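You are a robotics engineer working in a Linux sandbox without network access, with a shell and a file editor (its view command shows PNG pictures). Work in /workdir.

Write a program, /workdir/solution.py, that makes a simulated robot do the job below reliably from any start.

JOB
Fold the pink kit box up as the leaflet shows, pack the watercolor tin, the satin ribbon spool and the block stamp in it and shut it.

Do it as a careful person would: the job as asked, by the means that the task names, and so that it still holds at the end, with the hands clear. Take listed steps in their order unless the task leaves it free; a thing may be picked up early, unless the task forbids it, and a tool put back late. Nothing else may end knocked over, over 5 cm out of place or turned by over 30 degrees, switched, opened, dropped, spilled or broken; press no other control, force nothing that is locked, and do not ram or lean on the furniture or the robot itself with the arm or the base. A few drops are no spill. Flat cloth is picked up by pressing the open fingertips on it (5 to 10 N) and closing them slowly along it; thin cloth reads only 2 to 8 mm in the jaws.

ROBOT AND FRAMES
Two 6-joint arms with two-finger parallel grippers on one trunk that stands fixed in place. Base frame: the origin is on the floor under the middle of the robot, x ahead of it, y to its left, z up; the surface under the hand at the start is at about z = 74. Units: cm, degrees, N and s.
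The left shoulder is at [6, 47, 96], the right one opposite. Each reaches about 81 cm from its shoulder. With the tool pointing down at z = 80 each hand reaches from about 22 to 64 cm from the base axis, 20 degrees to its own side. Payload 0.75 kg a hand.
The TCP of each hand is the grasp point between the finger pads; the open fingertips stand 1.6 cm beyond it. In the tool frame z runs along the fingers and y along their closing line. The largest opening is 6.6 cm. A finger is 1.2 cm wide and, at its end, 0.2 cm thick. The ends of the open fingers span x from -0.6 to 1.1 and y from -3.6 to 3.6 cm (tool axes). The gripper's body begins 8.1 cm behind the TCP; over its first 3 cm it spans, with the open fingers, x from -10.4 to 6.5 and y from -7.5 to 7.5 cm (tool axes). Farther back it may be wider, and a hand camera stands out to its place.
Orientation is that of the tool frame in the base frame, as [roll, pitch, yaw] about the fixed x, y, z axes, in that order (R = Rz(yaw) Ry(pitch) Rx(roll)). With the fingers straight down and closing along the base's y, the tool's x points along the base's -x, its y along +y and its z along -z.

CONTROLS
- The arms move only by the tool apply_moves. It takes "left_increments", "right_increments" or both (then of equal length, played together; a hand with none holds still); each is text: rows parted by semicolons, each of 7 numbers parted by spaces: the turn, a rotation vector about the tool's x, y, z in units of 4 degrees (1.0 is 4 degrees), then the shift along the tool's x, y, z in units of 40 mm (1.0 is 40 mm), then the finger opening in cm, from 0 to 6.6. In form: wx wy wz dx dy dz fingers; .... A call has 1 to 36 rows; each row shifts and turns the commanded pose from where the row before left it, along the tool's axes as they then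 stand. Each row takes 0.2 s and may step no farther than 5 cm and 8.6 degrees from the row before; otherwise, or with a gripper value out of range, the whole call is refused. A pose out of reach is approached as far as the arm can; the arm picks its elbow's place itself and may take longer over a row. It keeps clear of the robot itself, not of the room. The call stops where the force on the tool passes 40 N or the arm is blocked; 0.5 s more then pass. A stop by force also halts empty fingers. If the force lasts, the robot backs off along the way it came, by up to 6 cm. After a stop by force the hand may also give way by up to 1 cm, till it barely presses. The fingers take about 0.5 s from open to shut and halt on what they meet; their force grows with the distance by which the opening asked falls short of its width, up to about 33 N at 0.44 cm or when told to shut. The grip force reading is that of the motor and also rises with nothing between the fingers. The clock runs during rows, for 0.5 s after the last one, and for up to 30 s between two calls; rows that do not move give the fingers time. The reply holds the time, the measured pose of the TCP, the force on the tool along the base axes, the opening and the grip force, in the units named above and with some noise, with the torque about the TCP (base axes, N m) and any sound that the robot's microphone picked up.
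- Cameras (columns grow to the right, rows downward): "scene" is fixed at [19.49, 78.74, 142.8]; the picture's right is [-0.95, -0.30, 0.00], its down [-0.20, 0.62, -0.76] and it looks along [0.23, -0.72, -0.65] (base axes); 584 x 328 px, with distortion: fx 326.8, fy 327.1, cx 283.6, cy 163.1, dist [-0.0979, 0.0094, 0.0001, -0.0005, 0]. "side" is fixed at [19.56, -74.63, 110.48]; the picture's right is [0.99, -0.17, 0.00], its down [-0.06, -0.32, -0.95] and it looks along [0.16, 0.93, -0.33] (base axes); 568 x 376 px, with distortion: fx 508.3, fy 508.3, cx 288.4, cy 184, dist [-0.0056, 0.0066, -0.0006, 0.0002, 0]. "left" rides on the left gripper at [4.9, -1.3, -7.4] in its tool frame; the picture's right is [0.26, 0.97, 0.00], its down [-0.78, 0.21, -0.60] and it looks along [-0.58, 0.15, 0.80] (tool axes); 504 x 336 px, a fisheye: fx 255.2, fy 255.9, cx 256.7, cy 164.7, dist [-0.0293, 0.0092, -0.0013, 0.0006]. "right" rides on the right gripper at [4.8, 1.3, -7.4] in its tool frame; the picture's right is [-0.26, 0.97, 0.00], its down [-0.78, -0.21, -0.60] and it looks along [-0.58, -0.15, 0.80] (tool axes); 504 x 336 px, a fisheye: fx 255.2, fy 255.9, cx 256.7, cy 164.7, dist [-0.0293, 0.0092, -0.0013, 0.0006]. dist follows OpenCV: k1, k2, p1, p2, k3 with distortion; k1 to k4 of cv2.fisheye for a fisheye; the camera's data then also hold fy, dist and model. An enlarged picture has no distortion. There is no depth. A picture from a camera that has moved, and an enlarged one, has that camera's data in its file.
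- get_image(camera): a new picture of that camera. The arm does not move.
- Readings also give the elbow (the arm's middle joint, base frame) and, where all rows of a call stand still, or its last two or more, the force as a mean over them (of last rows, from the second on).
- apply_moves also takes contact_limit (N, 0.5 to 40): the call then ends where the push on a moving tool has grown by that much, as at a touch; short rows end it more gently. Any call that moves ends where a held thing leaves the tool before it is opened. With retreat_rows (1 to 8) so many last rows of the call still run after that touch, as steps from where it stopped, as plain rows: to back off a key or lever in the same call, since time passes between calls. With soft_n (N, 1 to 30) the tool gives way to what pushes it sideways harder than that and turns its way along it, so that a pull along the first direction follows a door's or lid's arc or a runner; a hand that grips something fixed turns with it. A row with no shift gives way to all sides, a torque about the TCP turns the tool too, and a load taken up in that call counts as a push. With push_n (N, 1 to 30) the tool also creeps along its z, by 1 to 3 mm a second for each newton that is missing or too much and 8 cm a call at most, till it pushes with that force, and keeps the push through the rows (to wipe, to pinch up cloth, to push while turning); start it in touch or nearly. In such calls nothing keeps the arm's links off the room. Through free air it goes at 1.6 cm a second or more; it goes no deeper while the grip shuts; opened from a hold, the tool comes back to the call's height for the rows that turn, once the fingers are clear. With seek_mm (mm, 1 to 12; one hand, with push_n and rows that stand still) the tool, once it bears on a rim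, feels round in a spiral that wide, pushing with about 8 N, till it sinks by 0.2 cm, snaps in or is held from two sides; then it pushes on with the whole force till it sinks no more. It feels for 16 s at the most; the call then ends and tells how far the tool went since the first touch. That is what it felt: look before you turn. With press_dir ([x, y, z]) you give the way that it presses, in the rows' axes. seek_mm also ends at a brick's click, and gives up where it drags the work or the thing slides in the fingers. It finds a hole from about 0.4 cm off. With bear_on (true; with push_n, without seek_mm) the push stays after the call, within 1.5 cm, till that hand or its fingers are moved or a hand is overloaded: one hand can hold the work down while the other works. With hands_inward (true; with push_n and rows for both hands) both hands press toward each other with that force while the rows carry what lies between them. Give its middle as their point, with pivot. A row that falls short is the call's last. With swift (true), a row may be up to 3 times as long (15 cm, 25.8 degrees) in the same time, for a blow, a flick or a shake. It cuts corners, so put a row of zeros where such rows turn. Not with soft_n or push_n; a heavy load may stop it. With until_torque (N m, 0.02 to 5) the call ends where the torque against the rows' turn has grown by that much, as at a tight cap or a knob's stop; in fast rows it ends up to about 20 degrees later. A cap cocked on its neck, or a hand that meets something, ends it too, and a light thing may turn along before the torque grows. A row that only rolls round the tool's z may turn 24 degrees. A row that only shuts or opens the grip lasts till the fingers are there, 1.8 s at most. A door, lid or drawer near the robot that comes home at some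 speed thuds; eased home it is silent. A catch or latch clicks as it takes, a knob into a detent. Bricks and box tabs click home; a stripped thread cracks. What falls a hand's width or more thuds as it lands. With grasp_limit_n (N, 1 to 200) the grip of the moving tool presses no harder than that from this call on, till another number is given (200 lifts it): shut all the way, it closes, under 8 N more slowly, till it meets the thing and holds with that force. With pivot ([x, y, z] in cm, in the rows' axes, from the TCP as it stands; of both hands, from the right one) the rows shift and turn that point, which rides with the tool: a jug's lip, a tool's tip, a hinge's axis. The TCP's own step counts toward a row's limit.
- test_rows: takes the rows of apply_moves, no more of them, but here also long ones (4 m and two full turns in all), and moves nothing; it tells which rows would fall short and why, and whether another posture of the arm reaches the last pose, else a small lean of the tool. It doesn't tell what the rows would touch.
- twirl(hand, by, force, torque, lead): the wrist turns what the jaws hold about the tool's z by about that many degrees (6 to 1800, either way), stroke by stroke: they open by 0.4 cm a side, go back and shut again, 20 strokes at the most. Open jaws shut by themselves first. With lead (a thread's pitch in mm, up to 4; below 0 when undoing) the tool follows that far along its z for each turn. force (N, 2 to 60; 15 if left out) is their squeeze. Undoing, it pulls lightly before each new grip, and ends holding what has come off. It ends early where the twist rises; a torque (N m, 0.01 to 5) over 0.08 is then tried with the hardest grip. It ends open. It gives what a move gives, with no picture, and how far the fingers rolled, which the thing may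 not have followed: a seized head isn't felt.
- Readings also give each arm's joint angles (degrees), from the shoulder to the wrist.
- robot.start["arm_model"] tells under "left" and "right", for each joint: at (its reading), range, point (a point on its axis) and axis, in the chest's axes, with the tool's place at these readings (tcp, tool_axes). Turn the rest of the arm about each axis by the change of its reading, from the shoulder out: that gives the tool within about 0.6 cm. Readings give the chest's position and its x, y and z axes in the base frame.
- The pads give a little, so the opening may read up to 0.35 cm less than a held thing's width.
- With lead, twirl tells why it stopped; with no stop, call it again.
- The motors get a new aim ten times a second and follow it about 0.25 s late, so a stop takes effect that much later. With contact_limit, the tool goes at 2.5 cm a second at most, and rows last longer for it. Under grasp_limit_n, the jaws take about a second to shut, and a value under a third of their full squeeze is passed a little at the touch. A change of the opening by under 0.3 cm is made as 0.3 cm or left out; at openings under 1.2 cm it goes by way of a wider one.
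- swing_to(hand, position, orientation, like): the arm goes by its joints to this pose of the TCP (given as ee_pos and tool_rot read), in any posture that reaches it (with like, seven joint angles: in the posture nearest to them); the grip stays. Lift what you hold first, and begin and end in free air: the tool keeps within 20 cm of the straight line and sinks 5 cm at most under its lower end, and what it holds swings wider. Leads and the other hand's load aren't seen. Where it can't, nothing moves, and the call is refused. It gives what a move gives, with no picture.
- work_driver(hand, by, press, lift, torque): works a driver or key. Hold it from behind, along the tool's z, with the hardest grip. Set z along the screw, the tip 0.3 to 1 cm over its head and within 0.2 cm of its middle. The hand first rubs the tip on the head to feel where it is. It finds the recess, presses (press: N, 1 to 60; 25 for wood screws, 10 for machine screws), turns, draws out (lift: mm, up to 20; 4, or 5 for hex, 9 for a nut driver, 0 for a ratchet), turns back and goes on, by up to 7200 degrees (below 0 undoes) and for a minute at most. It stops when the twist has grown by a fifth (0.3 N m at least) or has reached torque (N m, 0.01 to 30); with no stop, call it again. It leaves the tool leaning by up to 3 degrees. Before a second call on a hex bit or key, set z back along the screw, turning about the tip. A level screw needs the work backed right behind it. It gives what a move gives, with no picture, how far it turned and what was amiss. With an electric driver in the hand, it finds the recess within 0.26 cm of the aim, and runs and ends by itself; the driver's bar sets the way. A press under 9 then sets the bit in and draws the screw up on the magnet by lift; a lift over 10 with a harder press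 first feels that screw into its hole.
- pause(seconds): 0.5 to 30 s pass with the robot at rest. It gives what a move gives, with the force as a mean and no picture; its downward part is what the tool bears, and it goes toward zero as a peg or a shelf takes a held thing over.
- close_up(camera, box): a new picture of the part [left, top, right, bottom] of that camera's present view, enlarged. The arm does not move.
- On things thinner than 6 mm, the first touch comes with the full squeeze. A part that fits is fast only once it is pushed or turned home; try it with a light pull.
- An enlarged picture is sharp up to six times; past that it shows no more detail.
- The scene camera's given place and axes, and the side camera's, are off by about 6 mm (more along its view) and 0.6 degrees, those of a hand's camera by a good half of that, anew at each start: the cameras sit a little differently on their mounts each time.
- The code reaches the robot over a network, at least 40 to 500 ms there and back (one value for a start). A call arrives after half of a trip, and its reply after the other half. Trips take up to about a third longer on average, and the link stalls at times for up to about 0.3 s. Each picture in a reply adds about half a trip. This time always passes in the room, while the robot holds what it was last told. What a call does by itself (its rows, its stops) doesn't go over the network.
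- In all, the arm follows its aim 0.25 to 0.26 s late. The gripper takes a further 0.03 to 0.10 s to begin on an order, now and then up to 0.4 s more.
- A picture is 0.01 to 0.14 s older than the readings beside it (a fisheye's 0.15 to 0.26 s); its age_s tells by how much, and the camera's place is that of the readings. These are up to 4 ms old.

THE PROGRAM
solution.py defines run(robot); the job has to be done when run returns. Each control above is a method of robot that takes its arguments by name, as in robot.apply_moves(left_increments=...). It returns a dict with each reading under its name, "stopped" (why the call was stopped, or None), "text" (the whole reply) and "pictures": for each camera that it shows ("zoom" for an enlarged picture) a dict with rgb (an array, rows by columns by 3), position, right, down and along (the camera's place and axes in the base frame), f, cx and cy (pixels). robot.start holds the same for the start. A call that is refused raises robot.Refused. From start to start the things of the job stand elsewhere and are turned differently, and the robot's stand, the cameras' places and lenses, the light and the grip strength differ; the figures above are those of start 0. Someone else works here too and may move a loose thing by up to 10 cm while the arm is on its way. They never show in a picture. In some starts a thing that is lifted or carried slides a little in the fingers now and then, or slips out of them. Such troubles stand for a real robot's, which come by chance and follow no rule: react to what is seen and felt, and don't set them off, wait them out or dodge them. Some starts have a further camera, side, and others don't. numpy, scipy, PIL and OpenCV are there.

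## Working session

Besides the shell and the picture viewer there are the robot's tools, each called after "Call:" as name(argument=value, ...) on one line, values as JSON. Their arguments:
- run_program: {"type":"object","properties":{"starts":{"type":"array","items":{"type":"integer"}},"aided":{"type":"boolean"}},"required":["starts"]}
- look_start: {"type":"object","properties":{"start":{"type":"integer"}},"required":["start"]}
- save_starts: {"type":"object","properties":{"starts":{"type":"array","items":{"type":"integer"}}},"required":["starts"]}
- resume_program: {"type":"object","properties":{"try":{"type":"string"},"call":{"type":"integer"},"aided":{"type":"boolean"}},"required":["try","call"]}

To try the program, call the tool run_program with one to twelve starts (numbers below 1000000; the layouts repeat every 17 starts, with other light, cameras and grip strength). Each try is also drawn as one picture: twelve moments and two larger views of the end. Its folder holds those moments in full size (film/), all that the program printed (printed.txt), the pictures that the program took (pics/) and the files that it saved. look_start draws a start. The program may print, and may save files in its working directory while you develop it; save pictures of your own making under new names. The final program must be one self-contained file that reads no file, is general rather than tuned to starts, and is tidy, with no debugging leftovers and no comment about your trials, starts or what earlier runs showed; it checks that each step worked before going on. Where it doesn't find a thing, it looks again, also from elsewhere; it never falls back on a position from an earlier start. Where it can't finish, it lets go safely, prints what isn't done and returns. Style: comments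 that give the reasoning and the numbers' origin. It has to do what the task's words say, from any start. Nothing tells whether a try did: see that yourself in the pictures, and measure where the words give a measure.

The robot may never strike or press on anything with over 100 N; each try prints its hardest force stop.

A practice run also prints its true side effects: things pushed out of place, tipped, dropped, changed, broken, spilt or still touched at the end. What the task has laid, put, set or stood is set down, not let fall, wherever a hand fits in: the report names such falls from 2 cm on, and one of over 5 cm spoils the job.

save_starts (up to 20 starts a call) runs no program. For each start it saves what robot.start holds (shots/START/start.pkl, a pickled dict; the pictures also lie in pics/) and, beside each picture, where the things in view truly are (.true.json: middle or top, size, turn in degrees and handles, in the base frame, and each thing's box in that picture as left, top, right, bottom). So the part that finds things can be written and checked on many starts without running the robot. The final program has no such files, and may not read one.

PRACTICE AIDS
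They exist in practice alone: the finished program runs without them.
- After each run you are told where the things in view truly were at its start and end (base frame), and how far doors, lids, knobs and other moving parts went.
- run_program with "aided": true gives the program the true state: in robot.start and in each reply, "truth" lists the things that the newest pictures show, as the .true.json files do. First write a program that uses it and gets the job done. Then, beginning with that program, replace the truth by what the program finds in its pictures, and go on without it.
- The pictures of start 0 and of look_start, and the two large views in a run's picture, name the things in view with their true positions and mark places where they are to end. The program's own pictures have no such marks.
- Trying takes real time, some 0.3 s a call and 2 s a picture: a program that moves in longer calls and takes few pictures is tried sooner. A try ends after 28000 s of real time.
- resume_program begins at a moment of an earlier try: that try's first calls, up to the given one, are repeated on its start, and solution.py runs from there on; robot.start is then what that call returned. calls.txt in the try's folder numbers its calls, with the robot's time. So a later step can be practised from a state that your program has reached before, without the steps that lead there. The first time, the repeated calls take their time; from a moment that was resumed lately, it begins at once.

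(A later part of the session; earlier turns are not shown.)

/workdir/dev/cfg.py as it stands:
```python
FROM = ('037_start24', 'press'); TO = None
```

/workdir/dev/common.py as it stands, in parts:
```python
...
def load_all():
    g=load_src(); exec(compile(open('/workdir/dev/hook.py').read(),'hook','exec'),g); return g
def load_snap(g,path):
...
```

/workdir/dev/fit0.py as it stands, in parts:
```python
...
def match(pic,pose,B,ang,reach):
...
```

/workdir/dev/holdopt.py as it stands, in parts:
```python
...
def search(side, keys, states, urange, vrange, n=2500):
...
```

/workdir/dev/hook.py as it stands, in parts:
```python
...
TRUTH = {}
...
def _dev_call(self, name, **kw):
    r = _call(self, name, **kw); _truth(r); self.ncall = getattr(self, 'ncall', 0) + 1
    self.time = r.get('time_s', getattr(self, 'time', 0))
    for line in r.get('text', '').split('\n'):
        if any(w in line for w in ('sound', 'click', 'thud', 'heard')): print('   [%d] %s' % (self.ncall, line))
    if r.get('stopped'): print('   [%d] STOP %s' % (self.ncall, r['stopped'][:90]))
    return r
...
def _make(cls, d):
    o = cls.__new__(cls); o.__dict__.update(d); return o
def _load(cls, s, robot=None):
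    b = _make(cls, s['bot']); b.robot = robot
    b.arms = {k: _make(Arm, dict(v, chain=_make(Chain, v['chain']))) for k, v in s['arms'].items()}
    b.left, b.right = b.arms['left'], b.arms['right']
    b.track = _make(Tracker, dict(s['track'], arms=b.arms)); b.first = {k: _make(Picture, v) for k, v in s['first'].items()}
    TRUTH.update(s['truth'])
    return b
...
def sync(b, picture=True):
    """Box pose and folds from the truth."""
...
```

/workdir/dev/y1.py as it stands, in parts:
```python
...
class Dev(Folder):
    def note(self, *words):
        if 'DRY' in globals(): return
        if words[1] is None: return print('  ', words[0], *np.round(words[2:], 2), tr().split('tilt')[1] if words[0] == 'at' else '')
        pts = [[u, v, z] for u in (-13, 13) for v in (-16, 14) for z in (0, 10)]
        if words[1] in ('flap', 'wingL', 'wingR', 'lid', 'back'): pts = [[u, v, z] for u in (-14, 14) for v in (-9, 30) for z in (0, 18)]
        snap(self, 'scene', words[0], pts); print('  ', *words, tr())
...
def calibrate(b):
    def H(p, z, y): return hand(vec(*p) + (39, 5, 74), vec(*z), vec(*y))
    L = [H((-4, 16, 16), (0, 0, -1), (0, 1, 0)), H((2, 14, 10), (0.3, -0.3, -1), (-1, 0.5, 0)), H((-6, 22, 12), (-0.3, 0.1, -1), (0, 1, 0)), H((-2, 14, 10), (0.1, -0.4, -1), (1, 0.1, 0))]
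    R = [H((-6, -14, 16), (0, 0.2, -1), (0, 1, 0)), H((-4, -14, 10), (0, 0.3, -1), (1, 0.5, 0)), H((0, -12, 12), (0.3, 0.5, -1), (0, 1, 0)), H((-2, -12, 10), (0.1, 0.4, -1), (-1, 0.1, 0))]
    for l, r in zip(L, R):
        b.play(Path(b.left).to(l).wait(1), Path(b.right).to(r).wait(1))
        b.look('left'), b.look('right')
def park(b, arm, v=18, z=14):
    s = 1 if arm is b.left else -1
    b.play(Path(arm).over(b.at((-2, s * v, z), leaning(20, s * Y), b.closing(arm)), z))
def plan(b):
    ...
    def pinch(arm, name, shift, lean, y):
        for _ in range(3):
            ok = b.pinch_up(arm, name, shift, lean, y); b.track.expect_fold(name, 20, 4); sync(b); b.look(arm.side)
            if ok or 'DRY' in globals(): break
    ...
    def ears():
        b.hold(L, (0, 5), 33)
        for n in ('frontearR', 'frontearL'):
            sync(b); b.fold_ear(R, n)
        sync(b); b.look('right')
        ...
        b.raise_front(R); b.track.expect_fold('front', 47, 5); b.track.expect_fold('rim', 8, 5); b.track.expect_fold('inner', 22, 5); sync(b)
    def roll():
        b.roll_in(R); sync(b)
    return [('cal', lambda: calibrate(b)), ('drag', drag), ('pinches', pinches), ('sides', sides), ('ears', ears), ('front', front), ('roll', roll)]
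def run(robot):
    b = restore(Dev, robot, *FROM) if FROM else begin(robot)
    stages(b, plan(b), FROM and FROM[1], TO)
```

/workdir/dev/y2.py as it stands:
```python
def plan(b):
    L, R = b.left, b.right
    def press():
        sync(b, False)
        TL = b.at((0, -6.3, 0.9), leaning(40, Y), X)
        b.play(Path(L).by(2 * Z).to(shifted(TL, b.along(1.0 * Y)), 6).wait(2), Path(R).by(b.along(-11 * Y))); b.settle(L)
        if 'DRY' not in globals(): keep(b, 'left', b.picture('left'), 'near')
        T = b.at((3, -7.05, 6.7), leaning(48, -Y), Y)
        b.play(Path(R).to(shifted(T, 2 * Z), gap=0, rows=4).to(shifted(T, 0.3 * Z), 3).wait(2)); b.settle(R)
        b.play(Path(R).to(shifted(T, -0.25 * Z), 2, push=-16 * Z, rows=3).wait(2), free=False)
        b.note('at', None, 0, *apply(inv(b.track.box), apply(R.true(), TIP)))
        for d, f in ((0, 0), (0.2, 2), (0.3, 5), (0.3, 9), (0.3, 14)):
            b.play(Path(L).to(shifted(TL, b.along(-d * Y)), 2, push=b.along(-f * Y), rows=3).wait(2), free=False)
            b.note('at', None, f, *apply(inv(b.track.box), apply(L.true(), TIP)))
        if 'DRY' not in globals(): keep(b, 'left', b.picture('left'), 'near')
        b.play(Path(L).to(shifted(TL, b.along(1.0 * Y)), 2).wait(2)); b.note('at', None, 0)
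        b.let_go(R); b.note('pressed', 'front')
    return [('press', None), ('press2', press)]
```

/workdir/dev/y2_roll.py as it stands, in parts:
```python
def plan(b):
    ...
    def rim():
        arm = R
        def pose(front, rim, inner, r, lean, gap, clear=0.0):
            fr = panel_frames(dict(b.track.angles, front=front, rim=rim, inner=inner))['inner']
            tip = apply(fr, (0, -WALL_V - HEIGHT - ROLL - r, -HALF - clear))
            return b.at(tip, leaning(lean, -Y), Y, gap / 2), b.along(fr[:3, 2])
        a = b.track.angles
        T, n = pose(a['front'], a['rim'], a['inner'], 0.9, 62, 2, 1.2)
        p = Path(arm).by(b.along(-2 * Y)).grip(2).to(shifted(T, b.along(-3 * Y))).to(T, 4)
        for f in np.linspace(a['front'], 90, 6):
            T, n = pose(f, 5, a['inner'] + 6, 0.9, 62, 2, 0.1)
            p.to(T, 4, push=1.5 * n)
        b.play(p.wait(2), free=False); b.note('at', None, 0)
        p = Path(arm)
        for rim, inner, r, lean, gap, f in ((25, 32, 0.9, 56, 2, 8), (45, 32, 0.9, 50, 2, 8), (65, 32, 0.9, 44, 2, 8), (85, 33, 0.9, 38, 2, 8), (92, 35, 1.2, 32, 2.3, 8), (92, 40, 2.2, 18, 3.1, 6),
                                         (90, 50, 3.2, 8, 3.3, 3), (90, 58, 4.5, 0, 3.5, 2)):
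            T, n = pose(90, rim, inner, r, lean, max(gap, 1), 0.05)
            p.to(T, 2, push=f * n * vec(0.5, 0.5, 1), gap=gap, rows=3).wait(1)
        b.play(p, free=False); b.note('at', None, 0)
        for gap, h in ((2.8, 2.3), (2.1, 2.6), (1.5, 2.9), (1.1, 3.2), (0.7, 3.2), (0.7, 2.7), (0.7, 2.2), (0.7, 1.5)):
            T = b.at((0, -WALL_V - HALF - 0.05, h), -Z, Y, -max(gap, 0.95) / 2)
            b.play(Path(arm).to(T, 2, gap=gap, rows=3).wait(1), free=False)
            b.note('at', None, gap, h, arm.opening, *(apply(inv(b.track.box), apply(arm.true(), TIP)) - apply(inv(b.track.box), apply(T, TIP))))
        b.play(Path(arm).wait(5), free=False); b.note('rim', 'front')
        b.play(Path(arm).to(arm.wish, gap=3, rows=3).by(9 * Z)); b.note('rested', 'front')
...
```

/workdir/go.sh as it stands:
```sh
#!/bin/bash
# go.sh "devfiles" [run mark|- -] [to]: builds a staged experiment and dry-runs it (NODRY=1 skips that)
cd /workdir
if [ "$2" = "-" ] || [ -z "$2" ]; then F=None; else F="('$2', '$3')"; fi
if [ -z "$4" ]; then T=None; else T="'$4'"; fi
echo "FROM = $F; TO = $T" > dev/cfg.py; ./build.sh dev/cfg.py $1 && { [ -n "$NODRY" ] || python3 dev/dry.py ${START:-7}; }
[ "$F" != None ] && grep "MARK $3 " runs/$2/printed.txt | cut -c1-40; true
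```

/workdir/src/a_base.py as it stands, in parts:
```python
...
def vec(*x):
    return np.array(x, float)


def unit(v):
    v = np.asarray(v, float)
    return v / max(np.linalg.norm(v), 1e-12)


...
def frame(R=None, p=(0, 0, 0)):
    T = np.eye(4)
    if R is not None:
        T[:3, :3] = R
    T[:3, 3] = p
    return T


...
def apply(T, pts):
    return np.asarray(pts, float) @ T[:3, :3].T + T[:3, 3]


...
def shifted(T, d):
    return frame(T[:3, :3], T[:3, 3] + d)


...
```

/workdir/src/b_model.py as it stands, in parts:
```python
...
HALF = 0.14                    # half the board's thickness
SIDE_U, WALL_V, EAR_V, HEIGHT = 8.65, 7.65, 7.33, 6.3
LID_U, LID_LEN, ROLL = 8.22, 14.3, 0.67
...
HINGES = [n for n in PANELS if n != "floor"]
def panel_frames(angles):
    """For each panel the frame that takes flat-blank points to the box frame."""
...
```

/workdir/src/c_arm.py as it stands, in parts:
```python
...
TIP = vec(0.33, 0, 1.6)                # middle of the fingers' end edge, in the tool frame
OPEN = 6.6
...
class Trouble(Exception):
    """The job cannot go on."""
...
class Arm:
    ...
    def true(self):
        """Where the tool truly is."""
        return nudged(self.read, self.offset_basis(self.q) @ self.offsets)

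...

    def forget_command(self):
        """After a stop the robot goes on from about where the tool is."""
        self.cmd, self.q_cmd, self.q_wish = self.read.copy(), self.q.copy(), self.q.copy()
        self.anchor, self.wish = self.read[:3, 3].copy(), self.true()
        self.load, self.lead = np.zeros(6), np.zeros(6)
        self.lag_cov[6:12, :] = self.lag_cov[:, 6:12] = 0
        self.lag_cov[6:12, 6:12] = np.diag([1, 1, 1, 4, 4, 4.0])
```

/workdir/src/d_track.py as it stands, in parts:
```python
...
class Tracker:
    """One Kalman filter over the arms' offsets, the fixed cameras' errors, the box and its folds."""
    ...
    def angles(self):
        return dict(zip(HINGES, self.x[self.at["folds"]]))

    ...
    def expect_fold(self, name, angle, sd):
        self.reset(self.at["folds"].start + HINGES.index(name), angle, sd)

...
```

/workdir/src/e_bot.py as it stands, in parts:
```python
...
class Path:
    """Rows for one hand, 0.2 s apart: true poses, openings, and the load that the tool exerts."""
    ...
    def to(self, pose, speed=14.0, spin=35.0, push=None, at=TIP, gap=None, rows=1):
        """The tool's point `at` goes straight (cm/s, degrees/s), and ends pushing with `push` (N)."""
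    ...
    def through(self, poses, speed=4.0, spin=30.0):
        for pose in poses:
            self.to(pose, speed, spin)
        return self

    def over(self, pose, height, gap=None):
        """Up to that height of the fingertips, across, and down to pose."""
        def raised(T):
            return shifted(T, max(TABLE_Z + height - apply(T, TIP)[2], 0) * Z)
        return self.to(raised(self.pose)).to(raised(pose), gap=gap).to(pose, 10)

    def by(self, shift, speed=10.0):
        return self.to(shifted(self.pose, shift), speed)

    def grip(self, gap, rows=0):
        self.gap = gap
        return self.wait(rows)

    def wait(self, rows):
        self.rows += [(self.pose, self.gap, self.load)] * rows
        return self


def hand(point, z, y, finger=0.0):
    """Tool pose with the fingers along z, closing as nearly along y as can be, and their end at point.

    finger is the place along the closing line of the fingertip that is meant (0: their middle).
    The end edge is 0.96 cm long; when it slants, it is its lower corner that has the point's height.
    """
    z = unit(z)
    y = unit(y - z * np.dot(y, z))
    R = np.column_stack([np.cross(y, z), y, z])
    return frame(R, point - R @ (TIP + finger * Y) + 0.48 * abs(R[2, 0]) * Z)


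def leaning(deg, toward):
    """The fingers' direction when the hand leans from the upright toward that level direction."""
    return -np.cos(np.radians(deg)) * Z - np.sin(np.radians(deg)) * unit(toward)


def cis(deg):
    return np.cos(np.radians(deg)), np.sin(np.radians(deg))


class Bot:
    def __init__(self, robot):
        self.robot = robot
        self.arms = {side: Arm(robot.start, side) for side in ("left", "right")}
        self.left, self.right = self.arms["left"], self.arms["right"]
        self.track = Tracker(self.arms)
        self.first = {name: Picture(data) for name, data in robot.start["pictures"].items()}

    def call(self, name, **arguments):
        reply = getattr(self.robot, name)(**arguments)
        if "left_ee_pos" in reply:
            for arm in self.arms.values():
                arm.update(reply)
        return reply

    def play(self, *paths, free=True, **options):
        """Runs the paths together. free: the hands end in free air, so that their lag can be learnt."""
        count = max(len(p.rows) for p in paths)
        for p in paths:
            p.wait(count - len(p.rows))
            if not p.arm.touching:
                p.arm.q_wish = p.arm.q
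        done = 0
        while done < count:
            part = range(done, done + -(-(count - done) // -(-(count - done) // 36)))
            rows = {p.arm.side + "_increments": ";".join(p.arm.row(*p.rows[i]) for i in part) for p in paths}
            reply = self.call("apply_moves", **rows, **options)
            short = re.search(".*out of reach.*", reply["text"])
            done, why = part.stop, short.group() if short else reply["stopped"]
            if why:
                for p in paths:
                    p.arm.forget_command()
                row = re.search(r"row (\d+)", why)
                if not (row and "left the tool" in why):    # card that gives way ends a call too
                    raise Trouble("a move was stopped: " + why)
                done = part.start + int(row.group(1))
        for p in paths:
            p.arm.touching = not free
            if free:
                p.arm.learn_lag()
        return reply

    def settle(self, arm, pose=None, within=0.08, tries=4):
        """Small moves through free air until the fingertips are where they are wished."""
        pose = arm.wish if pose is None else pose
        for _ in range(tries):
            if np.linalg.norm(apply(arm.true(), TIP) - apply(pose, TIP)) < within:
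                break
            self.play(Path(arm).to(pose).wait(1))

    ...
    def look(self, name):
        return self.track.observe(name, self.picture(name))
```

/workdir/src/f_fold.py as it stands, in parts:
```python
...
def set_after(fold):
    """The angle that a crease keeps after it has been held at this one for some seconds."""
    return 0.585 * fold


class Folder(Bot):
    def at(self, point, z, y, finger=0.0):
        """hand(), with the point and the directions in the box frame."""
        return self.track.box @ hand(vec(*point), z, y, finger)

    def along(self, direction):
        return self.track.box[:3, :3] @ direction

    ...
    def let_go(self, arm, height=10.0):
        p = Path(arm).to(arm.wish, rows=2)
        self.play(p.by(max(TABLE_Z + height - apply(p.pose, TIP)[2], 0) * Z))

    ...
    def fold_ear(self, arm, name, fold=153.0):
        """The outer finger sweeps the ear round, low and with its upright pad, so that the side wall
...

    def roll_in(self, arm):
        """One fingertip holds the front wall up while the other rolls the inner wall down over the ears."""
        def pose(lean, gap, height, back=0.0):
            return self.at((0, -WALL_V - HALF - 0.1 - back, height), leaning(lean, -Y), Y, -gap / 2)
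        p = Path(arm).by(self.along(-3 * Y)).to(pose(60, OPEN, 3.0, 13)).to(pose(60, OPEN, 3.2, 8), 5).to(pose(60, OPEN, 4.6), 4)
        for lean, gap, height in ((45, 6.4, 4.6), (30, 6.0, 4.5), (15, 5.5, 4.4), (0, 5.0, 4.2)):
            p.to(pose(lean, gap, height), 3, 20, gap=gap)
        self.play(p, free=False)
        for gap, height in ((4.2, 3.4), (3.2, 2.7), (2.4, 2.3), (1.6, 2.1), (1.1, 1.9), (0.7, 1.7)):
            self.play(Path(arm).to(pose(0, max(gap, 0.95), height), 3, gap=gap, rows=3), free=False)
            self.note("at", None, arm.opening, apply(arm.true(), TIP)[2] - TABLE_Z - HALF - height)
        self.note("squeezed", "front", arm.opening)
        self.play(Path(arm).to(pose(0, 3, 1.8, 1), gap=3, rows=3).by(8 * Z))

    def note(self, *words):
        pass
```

View /workdir/pics/m.png

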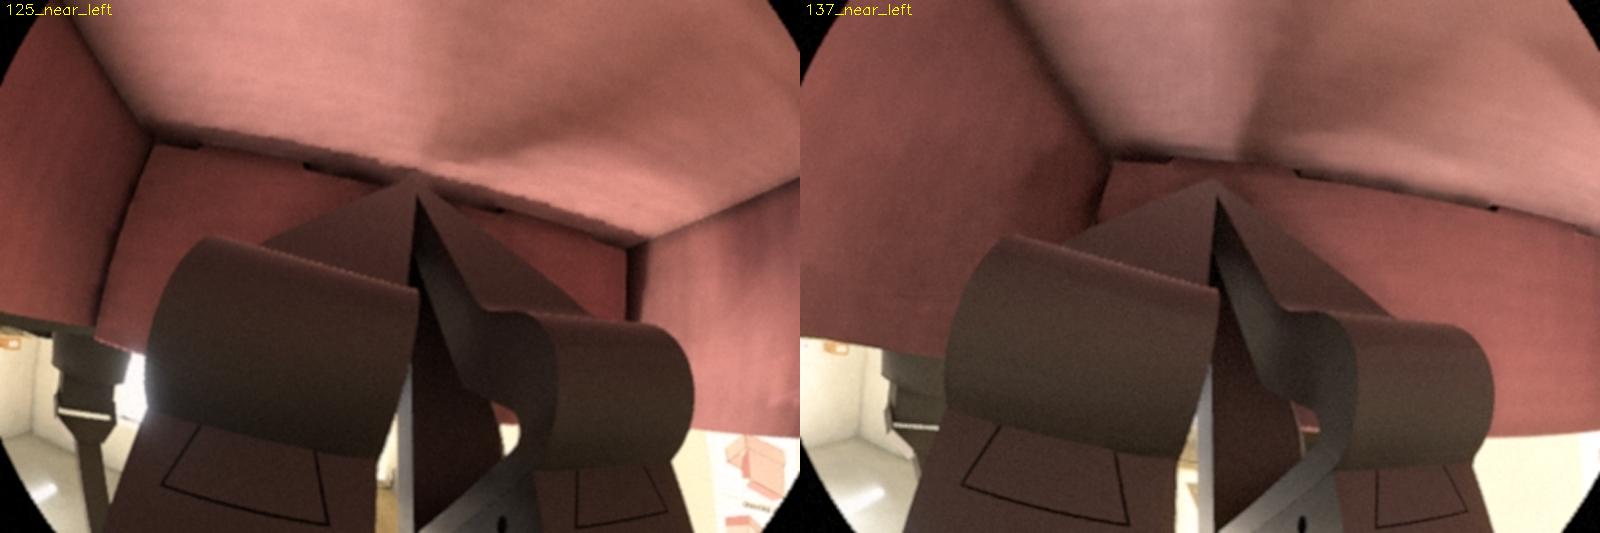

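```bash
cd /workdir && python3 - <<'E'
s=open('dev/hook.py').read()
s=s.replace("""        if any(w in line for w in ('sound', 'click', 'thud', 'heard')): print('   [%d] %s' % (self.ncall, line))""",
"""        if name not in ('get_image', 'close_up') and line and not re.match('left|right|chest|time_s|stopped', line): print('   [%d] %s' % (self.ncall, line[:150]))""")
open('dev/hook.py','w').write(s)
s=open('src/e_bot.py').read()
s=s.replace("""                for p in paths:
                    p.arm.forget_command()
""","""                for arm in self.arms.values():
                    arm.forget_command()
""")
open('src/e_bot.py','w').write(s)
s=open('dev/y2_roll.py').read()
a=s.index("        for gap, h in ((2.8"); e=s.index("    return [")
s=s[:a]+'''        def A(): return ' '.join('%s' % TRUTH[n]['now'] for n in ('front', 'rim', 'inner')) + ' tab v %.3f z %.3f' % tuple(apply(panel_frames({n: TRUTH[n]['now'] if n in TRUTH else 0 for n in HINGES})['inner'], (0, -14.62 - 6.39, 0))[1:])
        def go(gap, h):
            T = b.at((0, -WALL_V - HALF - 0.05, h), -Z, Y, -max(gap, 0.95) / 2)
            b.play(Path(arm).to(T, 2, gap=gap, rows=3).wait(1), free=False); print(gap, h, arm.opening, A())
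        for gap, h in ((2.8, 2.3), (2.1, 2.6), (1.6, 2.9), (2.6, 2.9), (2.6, 0.9), (2.2, 0.9), (1.9, 0.9), (1.6, 0.9), (1.3, 0.9), (2.0, 0.9), (1.15, 0.9), (2.0, 0.9), (0.9, 0.9), (2.0, 0.9), (0, 0.9), (2.0, 0.9)):
            go(gap, h)
        b.play(Path(L).to(L.wish, push=-15 * Z, rows=3).wait(1), free=False)
        T = b.at((0, -6.7, 5.5), -Z, Y, 1.5)
        b.play(Path(arm).to(b.at((0, -6.3, 5.5), -Z, Y, 1.5), 4, gap=3))
        for d, f in ((0, 2), (0.2, 4), (0.4, 6), (1.0, 6)):
            b.play(Path(arm).to(shifted(T, b.along(-d * Y)), 2, push=b.along(-f * Y), rows=3).wait(1), free=False); print('pull', d, f, A())
        b.play(Path(arm).to(T, rows=3).by(4 * Z)); print(A())
'''+s[e:]
open('dev/y2.py','w').write(s)
E
NODRY=1 ./go.sh "dev/y1.py dev/y2.py" 031_start24 front
```

```text
MARK front call 96 t=238.2 box [38.8, 5.
```

Call:
resume_program(try="031_start24", call=96, aided=true)

```text
start 24: the program crashed; ended at 289 s after 24 calls; force stops 1, the hardest at 40 N; side effects: none; picture: runs/039_start24/film.png
truly, at the start (base frame, cm): pink kit box middle [41.5, 5.9, 74.1], turned 18.0 degrees; watercolor tin middle [62.1, -23.8, 74.8], turned 171.0 degrees; pink kit box inside top [41.4, 6.0, 74.3], turned 18.0 degrees; satin ribbon spool middle [41.2, -23.2, 74.8], turned 92.0 degrees; block stamp middle [38.3, -32.3, 74.8], turned -90.0 degrees; pink kit box left side middle [30.2, 2.2, 74.1], turned to -0.0 degrees (shut 90.0, open 0.0); pink kit box left front ear middle [33.4, -7.6, 74.1], turned to -0.0 degrees (shut 90.0, open 0.0); pink kit box front wall middle [44.8, -4.4, 74.1], turned to -0.0 degrees (shut 90.0, open 0.0); pink kit box left back ear middle [27.1, 12.0, 74.1], turned to 0.0 degrees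 (shut 90.0, open 0.0); pink kit box wall top middle [45.9, -7.8, 74.1], turned to -0.0 degrees (shut 90.0, open 0.0); pink kit box back wall middle [38.1, 16.2, 74.1], turned to -0.0 degrees (shut 90.0, open 0.0); pink kit box inner wall middle [47.0, -11.0, 74.1], turned to -0.0 degrees (shut 90.0, open 0.0); pink kit box right side middle [52.7, 9.5, 74.1], turned to -0.0 degrees (shut 90.0, open 0.0); pink kit box right front ear middle [55.9, -0.3, 74.1], turned to -0.0 degrees (shut 90.0, open 0.0); pink kit box right back ear middle [49.5, 19.3, 74.1], turned to 0.0 degrees (shut 90.0, open 0.0); pink kit box left lid wing middle [24.8, 23.0, 74.1], turned to 0.0 degrees (shut 90.0, open 0.0)
truly, at the end (base frame, cm): pink kit box middle [38.9, 4.2, 74.2], turned 2.0 degrees; watercolor tin middle [62.1, -23.8, 74.8], turned 171.0 degrees; pink kit box inside top [38.9, 4.4, 74.3], turned 2.0 degrees; satin ribbon spool middle [41.2, -23.2, 74.8], turned 92.0 degrees; block stamp middle [38.3, -32.3, 74.8], turned -90.0 degrees; pink kit box wall top middle [39.1, -3.1, 80.5], turned to 79.2 degrees (shut 90.0, open 0.0); pink kit box front wall middle [39.1, -3.5, 77.3], turned to 89.7 degrees (shut 90.0, open 0.0); pink kit box inner wall middle [39.1, -2.8, 77.5], turned to 100.0 degrees (shut 90.0, open 0.0); pink kit box back wall middle [38.6, 15.0, 74.2], turned to 0.0 degrees (shut 90.0, open 0.0); pink kit box right front ear middle [44.8, -3.0, 77.3], turned to 89.6 degrees (shut 90.0, open 0.0); pink kit box left front ear middle [33.4, -3.3, 77.3], turned to 89.6 degrees (shut 90.0, open 0.0); pink kit box left side middle [30.2, 4.0, 77.3], turned to 90.0 degrees (shut 90.0, open 0.0); pink kit box left back ear middle [28.0, 13.4, 77.3], turned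 to -41.3 degrees (shut 90.0, open 0.0); pink kit box right side middle [47.5, 4.4, 77.3], turned to 90.0 degrees (shut 90.0, open 0.0); pink kit box right back ear middle [49.3, 14.0, 77.3], turned to -43.2 degrees (shut 90.0, open 0.0); pink kit box lid middle [38.3, 25.3, 74.2], turned to -0.0 degrees (shut 90.0, open 0.0)
truly, parts that move: pink kit box left side turns from 90 (shut) to 0 (open) degrees: -0 at the start, -0 to 90 on the way, 90 at the end; pink kit box left front ear turns from 90 (shut) to 0 (open) degrees: -0 at the start, -0 to 89.8 on the way, 89.6 at the end; pink kit box front wall turns from 90 (shut) to 0 (open) degrees: -0 at the start, -0 to 90.2 on the way, 89.7 at the end; pink kit box left back ear turns from 90 (shut) to 0 (open) degrees: 0 at the start, -41.4 to 0 on the way, -41.3 at the end; pink kit box wall top turns from 90 (shut) to 0 (open) degrees: -0 at the start, -0 to 96.9 on the way, 79.2 at the end; pink kit box back wall turns from 90 (shut) to 0 (open) degrees: -0 at the start, -0.2 to 2 on the way, 0 at the end; pink kit box inner wall turns from 90 (shut) to 0 (open) degrees: -0 at the start, -0 to 104.4 on the way, 100 at the end; pink kit box right side turns from 90 (shut) to 0 (open) degrees: -0 at the start, -0 to 90 on the way, 90 at the end
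.5 frontearR=89.8 backearR=-43.3 front=90.2 rim=1.7 inner=20.1
   at 0  0 sideL=90.0 frontearL=89.6 backearL=-41.4 sideR=90.0 frontearR=89.5 backearR=-43.3 front=88.8 rim=96.8 inner=50.7
2.8 2.3 2.64 89.0 96.9 58.3 tab v -4.312 z 0.477
   [100] STOP stopped in row 4 (right hand): the held thing left the tool; the commanded pose is now the
2.1 2.6 1.98 89.1 92.7 70.3 tab v -5.115 z 0.197
1.6 2.9 1.86 89.0 87.9 77.0 tab v -5.319 z 0.196
2.6 2.9 2.46 88.6 88.0 64.3 tab v -4.027 z 0.754
2.6 0.9 2.46 89.1 96.0 65.1 tab v -4.917 z 0.227
2.2 0.9 2.31 89.1 93.7 68.7 tab v -5.052 z 0.207
1.9 0.9 2.16 89.1 89.5 74.7 tab v -5.243 z 0.195
1.6 0.9 1.95 89.0 84.2 82.3 tab v -5.495 z 0.192
1.3 0.9 1.8 89.1 80.9 87.2 tab v -5.673 z 0.184
2.0 0.9 2.04 89.4 72.6 100.6 tab v -6.256 z 0.170
1.15 0.9 1.32 89.6 70.6 104.3 tab v -6.451 z 0.166
2.0 0.9 2.01 89.6 70.6 104.4 tab v -6.462 z 0.165
   [111] STOP stopped in row 4 (right hand): the held thing left the tool; the commanded pose is now the
0.9 0.9 0.96 89.8 76.2 103.8 tab v -7.000 z 0.072
2.0 0.9 2.04 89.7 77.5 101.7 tab v -6.907 z 0.060
0 0.9 0.81 89.8 78.2 102.1 tab v -7.028 z 0.049
2.0 0.9 1.98 89.7 78.6 100.6 tab v -6.904 z 0.047
pull 0 2 89.7 78.9 100.3 tab v -6.904 z 0.044
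pull 0.2 4 89.7 78.9 100.3 tab v -6.904 z 0.044
pull 0.4 6 89.6 79.1 100.2 tab v -6.914 z 0.042
   [120] stops so far: 1, the hardest at 40 N
   [120] STOP stopped in row 4 (left hand): the force on the tool passed its limit at 40 N (the readings
Traceback (most recent call last):
  File "solution.py", line 1086, in run
    stages(b, plan(b), FROM and FROM[1], TO)
    ~~~~~~^^^^^^^^^^^^^^^^^^^^^^^^^^^^^^^^^^
  File "solution.py", line 1026, in stages
    f(); mark(b, n)
    ~^^
  File "solution.py", line 1118, in rim
    b.play(Path(arm).to(shifted(T, b.along(-d * Y)), 2, push=b.along(-f * Y), rows=3).wait(1), free=False); print('pull', d, f, A())
    ~~~~~~^^^^^^^^^^^^^^^^^^^^^^^^^^^^^^^^^^^^^^^^^^^^^^^^^^^^^^^^^^^^^^^^^^^^^^^^^^^^^^^^^^^^^^^^^^^^^^^^
  File "solution.py", line 727, in play
    raise Trouble("a move was stopped: " + why)
<run_path>.Trouble: a move was stopped: stopped in row 4 (left hand): the force on the tool passed its limit at 40 N (the readings are from after the stop); the commanded pose is now the measured one
```

```bash
cd /workdir
python3 - <<'E'
s=open('src/c_arm.py').read()
a=s.index("    def forget_command")
s=s[:a]+'''    def restart(self, at):
        """A stop makes the pose that was measured then the new command."""
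        self.cmd, self.anchor = at.copy(), at[:3, 3].copy()
        self.lag[6:12] = self.lag_cov[6:12, :] = self.lag_cov[:, 6:12] = 0
        self.lag_cov[6:12, 6:12] = np.diag([0.3, 0.3, 0.5, 1, 1, 1])
'''
open('src/c_arm.py','w').write(s)
s=open('src/e_bot.py').read()
a=s.index("        done = 0\n"); e=s.index("        for p in paths:\n            p.arm.touching")
s=s[:a]+'''        done, playing = 0, list(paths)
        while done < count:
            part = range(done, done + -(-(count - done) // -(-(count - done) // 36)))
            before = {arm: arm.read for arm in self.arms.values()}
            rows = {p.arm.side + "_increments": ";".join(p.arm.row(*p.rows[i]) for i in part) for p in playing}
            reply = self.call("apply_moves", **rows, **options)
            short = re.search(".*out of reach.*", reply["text"])
            done, why = part.stop, short.group() if short else reply["stopped"]
            if not why:
                continue
            idle = [arm for arm in before if all(p.arm is not arm for p in paths)]
            for arm in before:
                arm.restart(before[arm] if arm in idle else arm.read)
            row = re.search(r"row (\\d+)", why)
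            if not (row and "left the tool" in why):        # card that gives way ends a call too
                for p in paths:
                    p.arm.give_up()
                raise Trouble("a move was stopped: " + why)
            done = min(part.start + int(row.group(1)), count - 2)
            playing = list(paths) + [Path(arm).wait(count) for arm in idle]
'''+s[e:]
open('src/e_bot.py','w').write(s)
s=open('src/c_arm.py').read()
s+='''
    def give_up(self):
        """The wish becomes the pose where the tool is, with no load."""
        self.q_cmd, self.q_wish, self.wish = self.q.copy(), self.q.copy(), self.true()
        self.load, self.lead = np.zeros(6), np.zeros(6)
'''
open('src/c_arm.py','w').write(s)
s=open('dev/y2.py').read()
a=s.index("        def go(gap"); e=s.index("    return [")
s=s[:a]+'''        def at(gap, h): return b.at((0, -WALL_V - HALF - 0.05, h), -Z, Y, -gap / 2)
        b.play(Path(arm).to(at(2.9, 1.2), 2, gap=2.9, rows=3), free=False); print(A())
        for k in range(4):
            b.play(Path(arm).to(at(1.0, 1.9), 2, gap=0.8, rows=8).wait(2), free=False); print('closed', arm.opening, A(), L.force)
            shut = arm.opening < 0.95
            b.play(Path(arm).grip(2.0).wait(2).to(at(1.6, 0.8), 3, rows=2), free=False); print('open', arm.opening, A())
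            if shut: break
        b.play(Path(arm).to(at(1.0, 1.2), 2, gap=0.8, rows=4).wait(2), free=False); print('closed', arm.opening, A())
        b.play(Path(arm).to(at(1.0, 0.9), 2, push=-12 * Z, rows=4).wait(2), free=False); print('dragged', arm.opening, A())
        b.play(Path(arm).to(at(1.0, 1.2), 2).grip(2.2).wait(2).by(7 * Z)); print('free', A())
        T = b.at((0, -7.1, 6.55), leaning(15, -Y), Y)
        b.play(Path(R).to(shifted(T, 1.5 * Z), gap=0, rows=4).to(shifted(T, 0.4 * Z), 3).wait(2)); b.settle(R)
        for f in (5, 10, 16, 22):
            b.play(Path(R).to(shifted(T, -0.2 * Z), 2, push=-f * Z, rows=3).wait(2), free=False); print('press', f, A())
        b.let_go(R); print(A()); b.note('pressed', 'front')
'''+s[e:]
open('dev/y2.py','w').write(s)
E
NODRY=1 ./go.sh "dev/y1.py dev/y2.py" 031_start24 front
```

```text
MARK front call 96 t=238.2 box [38.8, 5.
```

Call:
resume_program(try="031_start24", call=96, aided=true)

```text
start 24: the program ran to its end; ended at 280 s after 19 calls; force stops 0; side effects: kit box is still touched; picture: runs/040_start24/film.png
truly, at the start (base frame, cm): pink kit box middle [41.5, 5.9, 74.1], turned 18.0 degrees; watercolor tin middle [62.1, -23.8, 74.8], turned 171.0 degrees; pink kit box inside top [41.4, 6.0, 74.3], turned 18.0 degrees; satin ribbon spool middle [41.2, -23.2, 74.8], turned 92.0 degrees; block stamp middle [38.3, -32.3, 74.8], turned -90.0 degrees; pink kit box left side middle [30.2, 2.2, 74.1], turned to -0.0 degrees (shut 90.0, open 0.0); pink kit box left front ear middle [33.4, -7.6, 74.1], turned to -0.0 degrees (shut 90.0, open 0.0); pink kit box front wall middle [44.8, -4.4, 74.1], turned to -0.0 degrees (shut 90.0, open 0.0); pink kit box left back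 ear middle [27.1, 12.0, 74.1], turned to 0.0 degrees (shut 90.0, open 0.0); pink kit box wall top middle [45.9, -7.8, 74.1], turned to -0.0 degrees (shut 90.0, open 0.0); pink kit box back wall middle [38.1, 16.2, 74.1], turned to -0.0 degrees (shut 90.0, open 0.0); pink kit box inner wall middle [47.0, -11.0, 74.1], turned to -0.0 degrees (shut 90.0, open 0.0); pink kit box right side middle [52.7, 9.5, 74.1], turned to -0.0 degrees (shut 90.0, open 0.0); pink kit box right front ear middle [55.9, -0.3, 74.1], turned to -0.0 degrees (shut 90.0, open 0.0); pink kit box right back ear middle [49.5, 19.3, 74.1], turned to 0.0 degrees (shut 90.0, open 0.0); pink kit box left lid wing middle [24.8, 23.0, 74.1], turned to 0.0 degrees (shut 90.0, open 0.0)
truly, at the end (base frame, cm): pink kit box middle [38.8, 5.0, 74.1], turned 3.0 degrees; watercolor tin middle [62.1, -23.8, 74.8], turned 171.0 degrees; pink kit box inside top [38.8, 5.2, 74.3], turned 3.0 degrees; satin ribbon spool middle [41.2, -23.2, 74.8], turned 92.0 degrees; block stamp middle [38.3, -32.3, 74.8], turned -90.0 degrees; pink kit box back wall middle [38.2, 15.8, 74.1], turned to 0.0 degrees (shut 90.0, open 0.0); pink kit box wall top middle [39.2, -2.3, 80.5], turned to 81.3 degrees (shut 90.0, open 0.0); pink kit box inner wall middle [39.1, -1.9, 77.4], turned to 98.0 degrees (shut 90.0, open 0.0); pink kit box front wall middle [39.2, -2.7, 77.3], turned to 89.6 degrees (shut 90.0, open 0.0); pink kit box right front ear middle [44.9, -2.0, 77.3], turned to 89.6 degrees (shut 90.0, open 0.0); pink kit box left front ear middle [33.5, -2.6, 77.3], turned to 89.6 degrees (shut 90.0, open 0.0); pink kit box left side middle [30.1, 4.6, 77.3], turned to 90.0 degrees (shut 90.0, open 0.0); pink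 kit box left back ear middle [27.7, 14.0, 77.3], turned to -41.4 degrees (shut 90.0, open 0.0); pink kit box right side middle [47.4, 5.5, 77.3], turned to 90.0 degrees (shut 90.0, open 0.0); pink kit box right back ear middle [48.9, 15.0, 77.3], turned to -43.3 degrees (shut 90.0, open 0.0); pink kit box lid middle [37.7, 26.1, 74.2], turned to -0.0 degrees (shut 90.0, open 0.0)
truly, parts that move: pink kit box left side turns from 90 (shut) to 0 (open) degrees: -0 at the start, -0 to 90 on the way, 90 at the end; pink kit box left front ear turns from 90 (shut) to 0 (open) degrees: -0 at the start, -0 to 89.7 on the way, 89.6 at the end; pink kit box front wall turns from 90 (shut) to 0 (open) degrees: -0 at the start, -0 to 90.1 on the way, 89.6 at the end; pink kit box left back ear turns from 90 (shut) to 0 (open) degrees: 0 at the start, -41.4 to 0 on the way, -41.4 at the end; pink kit box wall top turns from 90 (shut) to 0 (open) degrees: -0 at the start, -0 to 97 on the way, 81.3 at the end; pink kit box back wall turns from 90 (shut) to 0 (open) degrees: -0 at the start, -0 to -0 on the way, 0 at the end; pink kit box inner wall turns from 90 (shut) to 0 (open) degrees: -0 at the start, -0 to 109.8 on the way, 98 at the end; pink kit box right side turns from 90 (shut) to 0 (open) degrees: -0 at the start, -0 to 90.1 on the way, 90 at the end
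   at 0  0 sideL=87.9 frontearL=89.7 backearL=-41.4 sideR=88.5 frontearR=89.7 backearR=-43.3 front=90.1 rim=1.6 inner=20.1
   at 0  0 sideL=90.0 frontearL=89.5 backearL=-41.4 sideR=90.0 frontearR=89.5 backearR=-43.3 front=88.8 rim=96.9 inner=50.7
89.0 97.0 62.1 tab v -4.710 z 0.300
closed 0.87 90.0 70.3 109.8 tab v -7.030 z 0.136 [-1.  -1.3 23.4]
open 1.95 89.9 69.4 109.2 tab v -6.867 z 0.149
closed 0.9 90.0 70.8 109.3 tab v -7.028 z 0.130
dragged 0.93 89.7 79.4 100.9 tab v -7.025 z 0.037
free 89.7 79.5 99.7 tab v -6.902 z 0.037
   [110] heard: click, click
press 5 89.9 80.4 98.9 tab v -6.911 z 0.024
press 10 90.1 80.4 98.9 tab v -6.911 z 0.021
press 16 89.9 80.4 98.9 tab v -6.911 z 0.024
press 22 89.6 81.1 98.1 tab v -6.899 z 0.020
89.6 81.3 98.0 tab v -6.910 z 0.017
   pressed front box [38.8, 5.0, 74.1] 3.0 tilt 0 sideL=90.0 frontearL=89.6 backearL=-41.4 sideR=90.0 frontearR=89.6 backearR=-43.3 front=89.6 rim=81.3 inner=98.0
MARK roll call 115 t=279.2 box [38.8, 5.0, 74.1] 3.0 tilt 0 sideL=90.0 frontearL=89.6 backearL=-41.4 sideR=90.0 frontearR=89.6 backearR=-43.3 front=89.6 rim=81.3 inner=98.0
```

```bash
cd /workdir
python3 - <<'E'
s=open('src/f_fold.py').read()
a=s.index("    def roll_in"); e=s.index("    def note")
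s=s[:a]+'''    def on(self, name, point, z, x, finger=0.0, **angles):
        """tool() in the frame of a panel, at these fold angles."""
        return self.track.box @ panel_frames(dict(self.track.angles, **angles))[name] @ tool(vec(*point), z, np.cross(z, x), finger)

    def roll_in(self, arm):
        """The far fingertip stands the front up and rolls the inner wall down over the ears.

        Of two creases in a row, the one that bears more moment takes the whole fold. So the finger
        first pushes just past the rim, which folds that, and only then farther out on the inner wall.
        """
        def touch(front, rim, inner, r, lean, gap, clear=0.05):
            T = panel_frames(dict(self.track.angles, front=front, rim=rim, inner=inner))["inner"]
            tip = apply(T, (0, -WALL_V - HEIGHT - ROLL - r, -HALF - clear))
            return self.at(tip, leaning(lean, -Y), Y, gap / 2), self.along(T[:3, 2])
        a = self.track.angles
        pose, _ = touch(a["front"], a["rim"], a["inner"], 0.9, 62, 2, 1.2)
        p = Path(arm).by(self.along(-2 * Y)).grip(2).to(shifted(pose, self.along(-3 * Y))).to(pose, 4)
        for front in np.linspace(a["front"], 90, 6):
            pose, way = touch(front, 5, a["inner"] + 6, 0.9, 62, 2)
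            p.to(pose, 4, push=1.5 * way)
        for rim, inner, r, lean, gap, force in (
                (25, 32, 0.9, 56, 2, 8), (45, 32, 0.9, 50, 2, 8), (65, 32, 0.9, 44, 2, 8), (85, 33, 0.9, 38, 2, 8),
                (92, 35, 1.2, 32, 2.3, 8), (92, 40, 2.2, 18, 3.1, 6), (90, 50, 3.2, 8, 3.3, 3), (90, 58, 4.5, 0, 3.5, 2)):
            pose, way = touch(90, rim, inner, r, lean, gap)
            p.to(pose, 2, push=force * way * vec(0.5, 0.5, 1), gap=gap, rows=3).wait(1)
        self.play(p.to(self.astride(2.9, 1.2), 2, gap=2.9, rows=3), free=False)

    def astride(self, gap, height):
        """The upright hand over the front wall, with the near fingertip on its outer face."""
        return self.at((0, -WALL_V - HALF - 0.05, height), -Z, Y, -gap / 2)

    def seat_tabs(self, arm):
        """The tabs meet the floor 2 cm short of their slots and must ride up to get on: the fingers
        rise as they shut. Then they draw the wall down, and a press on the rim sends it home."""
        self.heard = ""
        for _ in range(4):
            self.play(Path(arm).to(self.astride(1.0, 1.9), 2, gap=0.8, rows=8).wait(2), free=False)
            upright = arm.opening < 0.95
            self.play(Path(arm).grip(2.0, 2).to(self.astride(1.6, 0.8), 3, rows=2), free=False)
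            if upright:
                break
        p = Path(arm).to(self.astride(1.0, 1.2), 2, gap=0.8, rows=4).wait(2)
        p.to(self.astride(1.0, 0.9), 2, push=-12 * Z, rows=4).wait(2).to(self.astride(1.0, 1.2), 2).grip(2.2, 2)
        pose = self.at((0, -7.1, HEIGHT + 0.25), leaning(15, -Y), Y)
        self.play(p.by(7 * Z).to(shifted(pose, 1.5 * Z), gap=0, rows=4).to(shifted(pose, 0.4 * Z), 3).wait(2))
        self.settle(arm)
        self.play(Path(arm).to(shifted(pose, -0.2 * Z), 2, push=-14 * Z, rows=6).wait(3).to(pose, rows=2).by(2 * Z))
        return "click" in self.heard

    def hold_front(self, arm):
        """The hand takes the double wall and bears down on it."""
        pose = self.at((0, -7.3, 3.0), -Z, Y)
        self.play(Path(arm).over(shifted(pose, 4.5 * Z), 9, gap=3).to(pose, 5).wait(1))
        self.settle(arm)
        self.play(Path(arm).grip(0.5, 4).to(pose, push=-8 * Z, rows=3).wait(1), free=False)

    def raise_back(self, arm):
        """The lower finger hooks under the flap's edge and stands back wall and lid up."""
        bent = self.track.angles["flap"]

        def pose(back, v=32.1, lean=35):
            frames = panel_frames(dict(self.track.angles, back=back, lid=0.12 * back, flap=bent + 0.06 * back))
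            tip = apply(frames["flap"], (0, v, -HALF))
            edge = apply(frames["flap"], (0, 33.7, -HALF))
            if back < 35:
                tip[2] = max(min(tip[2], edge[2] - 2.2), -0.05)
                tip[1] = max(tip[1], edge[1] - 0.7 * (edge[2] - tip[2]))
            return self.at(tip, leaning(lean, Y), Y, OPEN / 2)
        p = Path(arm).over(shifted(pose(0), self.along(2.5 * Y)), 9, gap=OPEN)
        self.play(p.through([pose(f) for f in np.linspace(0, 45, 12)], 8), free=False)
        self.note("raised", "back")
        self.play(Path(arm).through([pose(f) for f in np.linspace(45, 70, 6)], 8), free=False)
        self.note("raised", "back")
        self.play(Path(arm).through([pose(f) for f in np.linspace(70, 92, 6)], 8).wait(30), free=False)
        self.note("raised", "back")
        self.play(Path(arm).through([pose(f) for f in np.linspace(92, 45, 8)], 10).by(self.along(-6 * leaning(35, Y))))

    def bend(self, arm, name, point, z, x, fold, hold=10):
        """The fingers take a panel by its faces, in the air, and turn it about its crease."""
        def pose(angle, back=0.0):
            return self.on(name, vec(*point, 0) - back * z, z, x, **{name: angle})
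        start, rest = self.track.angles[name], set_after(fold)
        self.play(Path(arm).to(pose(start, 8), gap=4).to(pose(start), 6).wait(1))
        self.play(Path(arm).grip(0, 5).through([pose(a) for a in np.linspace(start, fold, 16)], 8).wait(hold), free=False)
        self.note("bent", name, arm.opening)
        self.play(Path(arm).through([pose(a) for a in np.linspace(fold, rest, 7)], 8).grip(3, 3).to(pose(rest, 8), 8))
        self.track.expect_fold(name, rest, 5)

    def crease_wing(self, arm, name, fold=162.0):
        """One finger backs the lid while the other folds the wing nearly flat on it."""
        s, radius = (1 if name.endswith("R") else -1), 4.3
        z, x = -unit(vec(s, 1, 0)), unit(vec(s, -1, 0))

        def backed(angle, slack=0.0, back=0.0):
            c, n = cis(angle)
            gap = HALF + radius * n - HALF * c + slack
            tip = vec(s * (LID_U + radius * c + HALF * n + 0.34), 23.6, radius * n - HALF * c) - back * z
            return dict(pose=self.on("lid", tip, z, x, np.cross(z, x)[2] * gap / 2), gap=gap)
        start = self.track.angles[name] - 10
        p = Path(arm).to(**backed(start, 1.5, 7)).to(**backed(start, 1.5), speed=6).wait(1)
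        self.play(p)
        p = Path(arm)
        arc = [(start, 1.5), (80, 1.2), (95, 0.8), (105, 0.4), (115, 0), (125, 0), (135, 0), (145, 0), (155, 0), (fold, 0)]
        for angle, slack in arc:
            p.to(**backed(angle, slack), speed=4, rows=2)
        self.play(p.wait(35), free=False)
        self.note("creased", name, arm.opening)
        p = Path(arm)
        for angle, slack in arc[-2:0:-1]:
            p.to(**backed(angle, slack), speed=8)
        self.play(p.to(**backed(80, 1.2, 7), speed=8))
        self.track.expect_fold(name, set_after(fold), 4)

'''+s[e:]
open('src/f_fold.py','w').write(s)
s=open('src/e_bot.py').read()
a=s.index("def hand("); e=s.index("def leaning")
s=s[:a]+'''def tool(point, z, y, finger=0.0):
    """Tool pose with the fingers along z, closing as nearly along y as can be, and their end at point.
    finger is the place along the closing line of the fingertip that is meant (0: their middle)."""
    z = unit(z)
    y = unit(y - z * np.dot(y, z))
    R = np.column_stack([np.cross(y, z), y, z])
    return frame(R, point - R @ (TIP + finger * Y))


def hand(point, z, y, finger=0.0):
    """As tool(), but where the 0.96 cm long end edge slants, its lower corner has the point's height."""
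    T = tool(point, z, y, finger)
    return shifted(T, 0.48 * abs(T[2, 0]) * Z)


'''+s[e:]
s=s.replace('''        if "left_ee_pos" in reply:
''','''        self.heard += "".join(re.findall("heard:.*", reply["text"]))
        if "left_ee_pos" in reply:
''').replace('''        self.track = Tracker(self.arms)
''','''        self.track = Tracker(self.arms)
        self.heard = ""
''')
open('src/e_bot.py','w').write(s)
s=open('dev/hook.py').read()
s=s.replace("b = _make(cls, s['bot']); b.robot = robot","b = _make(cls, s['bot']); b.robot = robot; b.heard = ''")
open('dev/hook.py','w').write(s)
s=open('dev/y1.py').read()
a=s.index("    def roll():"); e=s.index("def run(")
s=s[:a]+'''    def roll():
        b.roll_in(R); print('latched', b.seat_tabs(R))
        for n, a in (('front', 90), ('rim', 81), ('inner', 98)): b.track.expect_fold(n, a, 1)
        sync(b)
    def backears():
        b.let_go(L); park(b, L); b.hold_front(R)
        for n in ('backearR', 'backearL'):
            sync(b); b.fold_ear(L, n)
        sync(b); b.look('left')
    def back():
        pinch(L, 'flap', 0, leaning(8, -X), Y)
        b.raise_back(L); b.track.expect_fold('back', 52, 5); b.track.expect_fold('lid', 3, 5); sync(b); b.look('left')
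    def wings():
        for n, s in (('wingR', 1), ('wingL', -1)):
            c, d = cis(30)
            b.bend(L, n, (s * 11.8, 23.6), -vec(s * d, c, 0), vec(-s * c, d, 0), 112); sync(b)
            b.crease_wing(L, n); sync(b)
    def flap():
        c, d = cis(50)
        b.bend(L, 'flap', (-4.0, 31.4), vec(c, -d, 0), vec(-d, -c, 0), 125, 30); sync(b)
    return [('cal', lambda: calibrate(b)), ('drag', drag), ('pinches', pinches), ('sides', sides), ('ears', ears), ('front', front), ('roll', roll),
            ('backears', backears), ('back', back), ('wings', wings), ('flap', flap)]
'''+s[e:]
open('dev/y1.py','w').write(s)
E
./go.sh "dev/y1.py" 031_start24 front | cut -c1-130 | grep -v "roll:"; python3 - <<'E'
import pickle
s=pickle.load(open('/workdir/shots/7/start.pkl','rb')); print(s['arm_model']['left']['range'])
E
```

```text
  !! backears:1201/fold_ear:923 hands 1.5 row 59/83
  !! backears:1201/fold_ear:928 hands 1.5 row 1/12
  !! backears:1201/fold_ear:923 hands 2.1 row 59/84
  !! backears:1201/fold_ear:928 hands 2.1 row 1/12
  !! back:1205/raise_back:1020 hands 0.6 row 10/41
  !! back:1205/raise_back:1022 hands 0.6 row 0/18
  !! wings:1209/bend:1029 elbow 24.7 left row 6/15 q [  8.  61.  25.  41. 119.  15.]
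  !! wings:1209/bend:1029 step -26.5 left row 6/15 q [  8.  61.  25.  41. 119.  15.]
  !! wings:1209/bend:1030 box 0.1 flap left row 31/46 q [ 33.  25.  84.   2.  67. -59.]
  !! wings:1209/bend:1032 box 0.1 flap left row 3/22 q [ 34.  24.  86.   2.  64. -61.]
  XX wings:1210/crease_wing:1047 row 16 the left hand cannot reach [52.3 23.9 95.3] [ 17.  65.   7.  32. 126.  77.]
dry trouble the left hand cannot reach [52.3 23.9 95.3]
MARK front call 96 t=238.2 box [38.8, 5.
[[-175.0, 175.0], [-104.0, 70.0], [0.0, 0.0], [2.0, 178.0], [-175.0, 175.0], [-105.0, 126.0], [-175.0, 175.0]]
```

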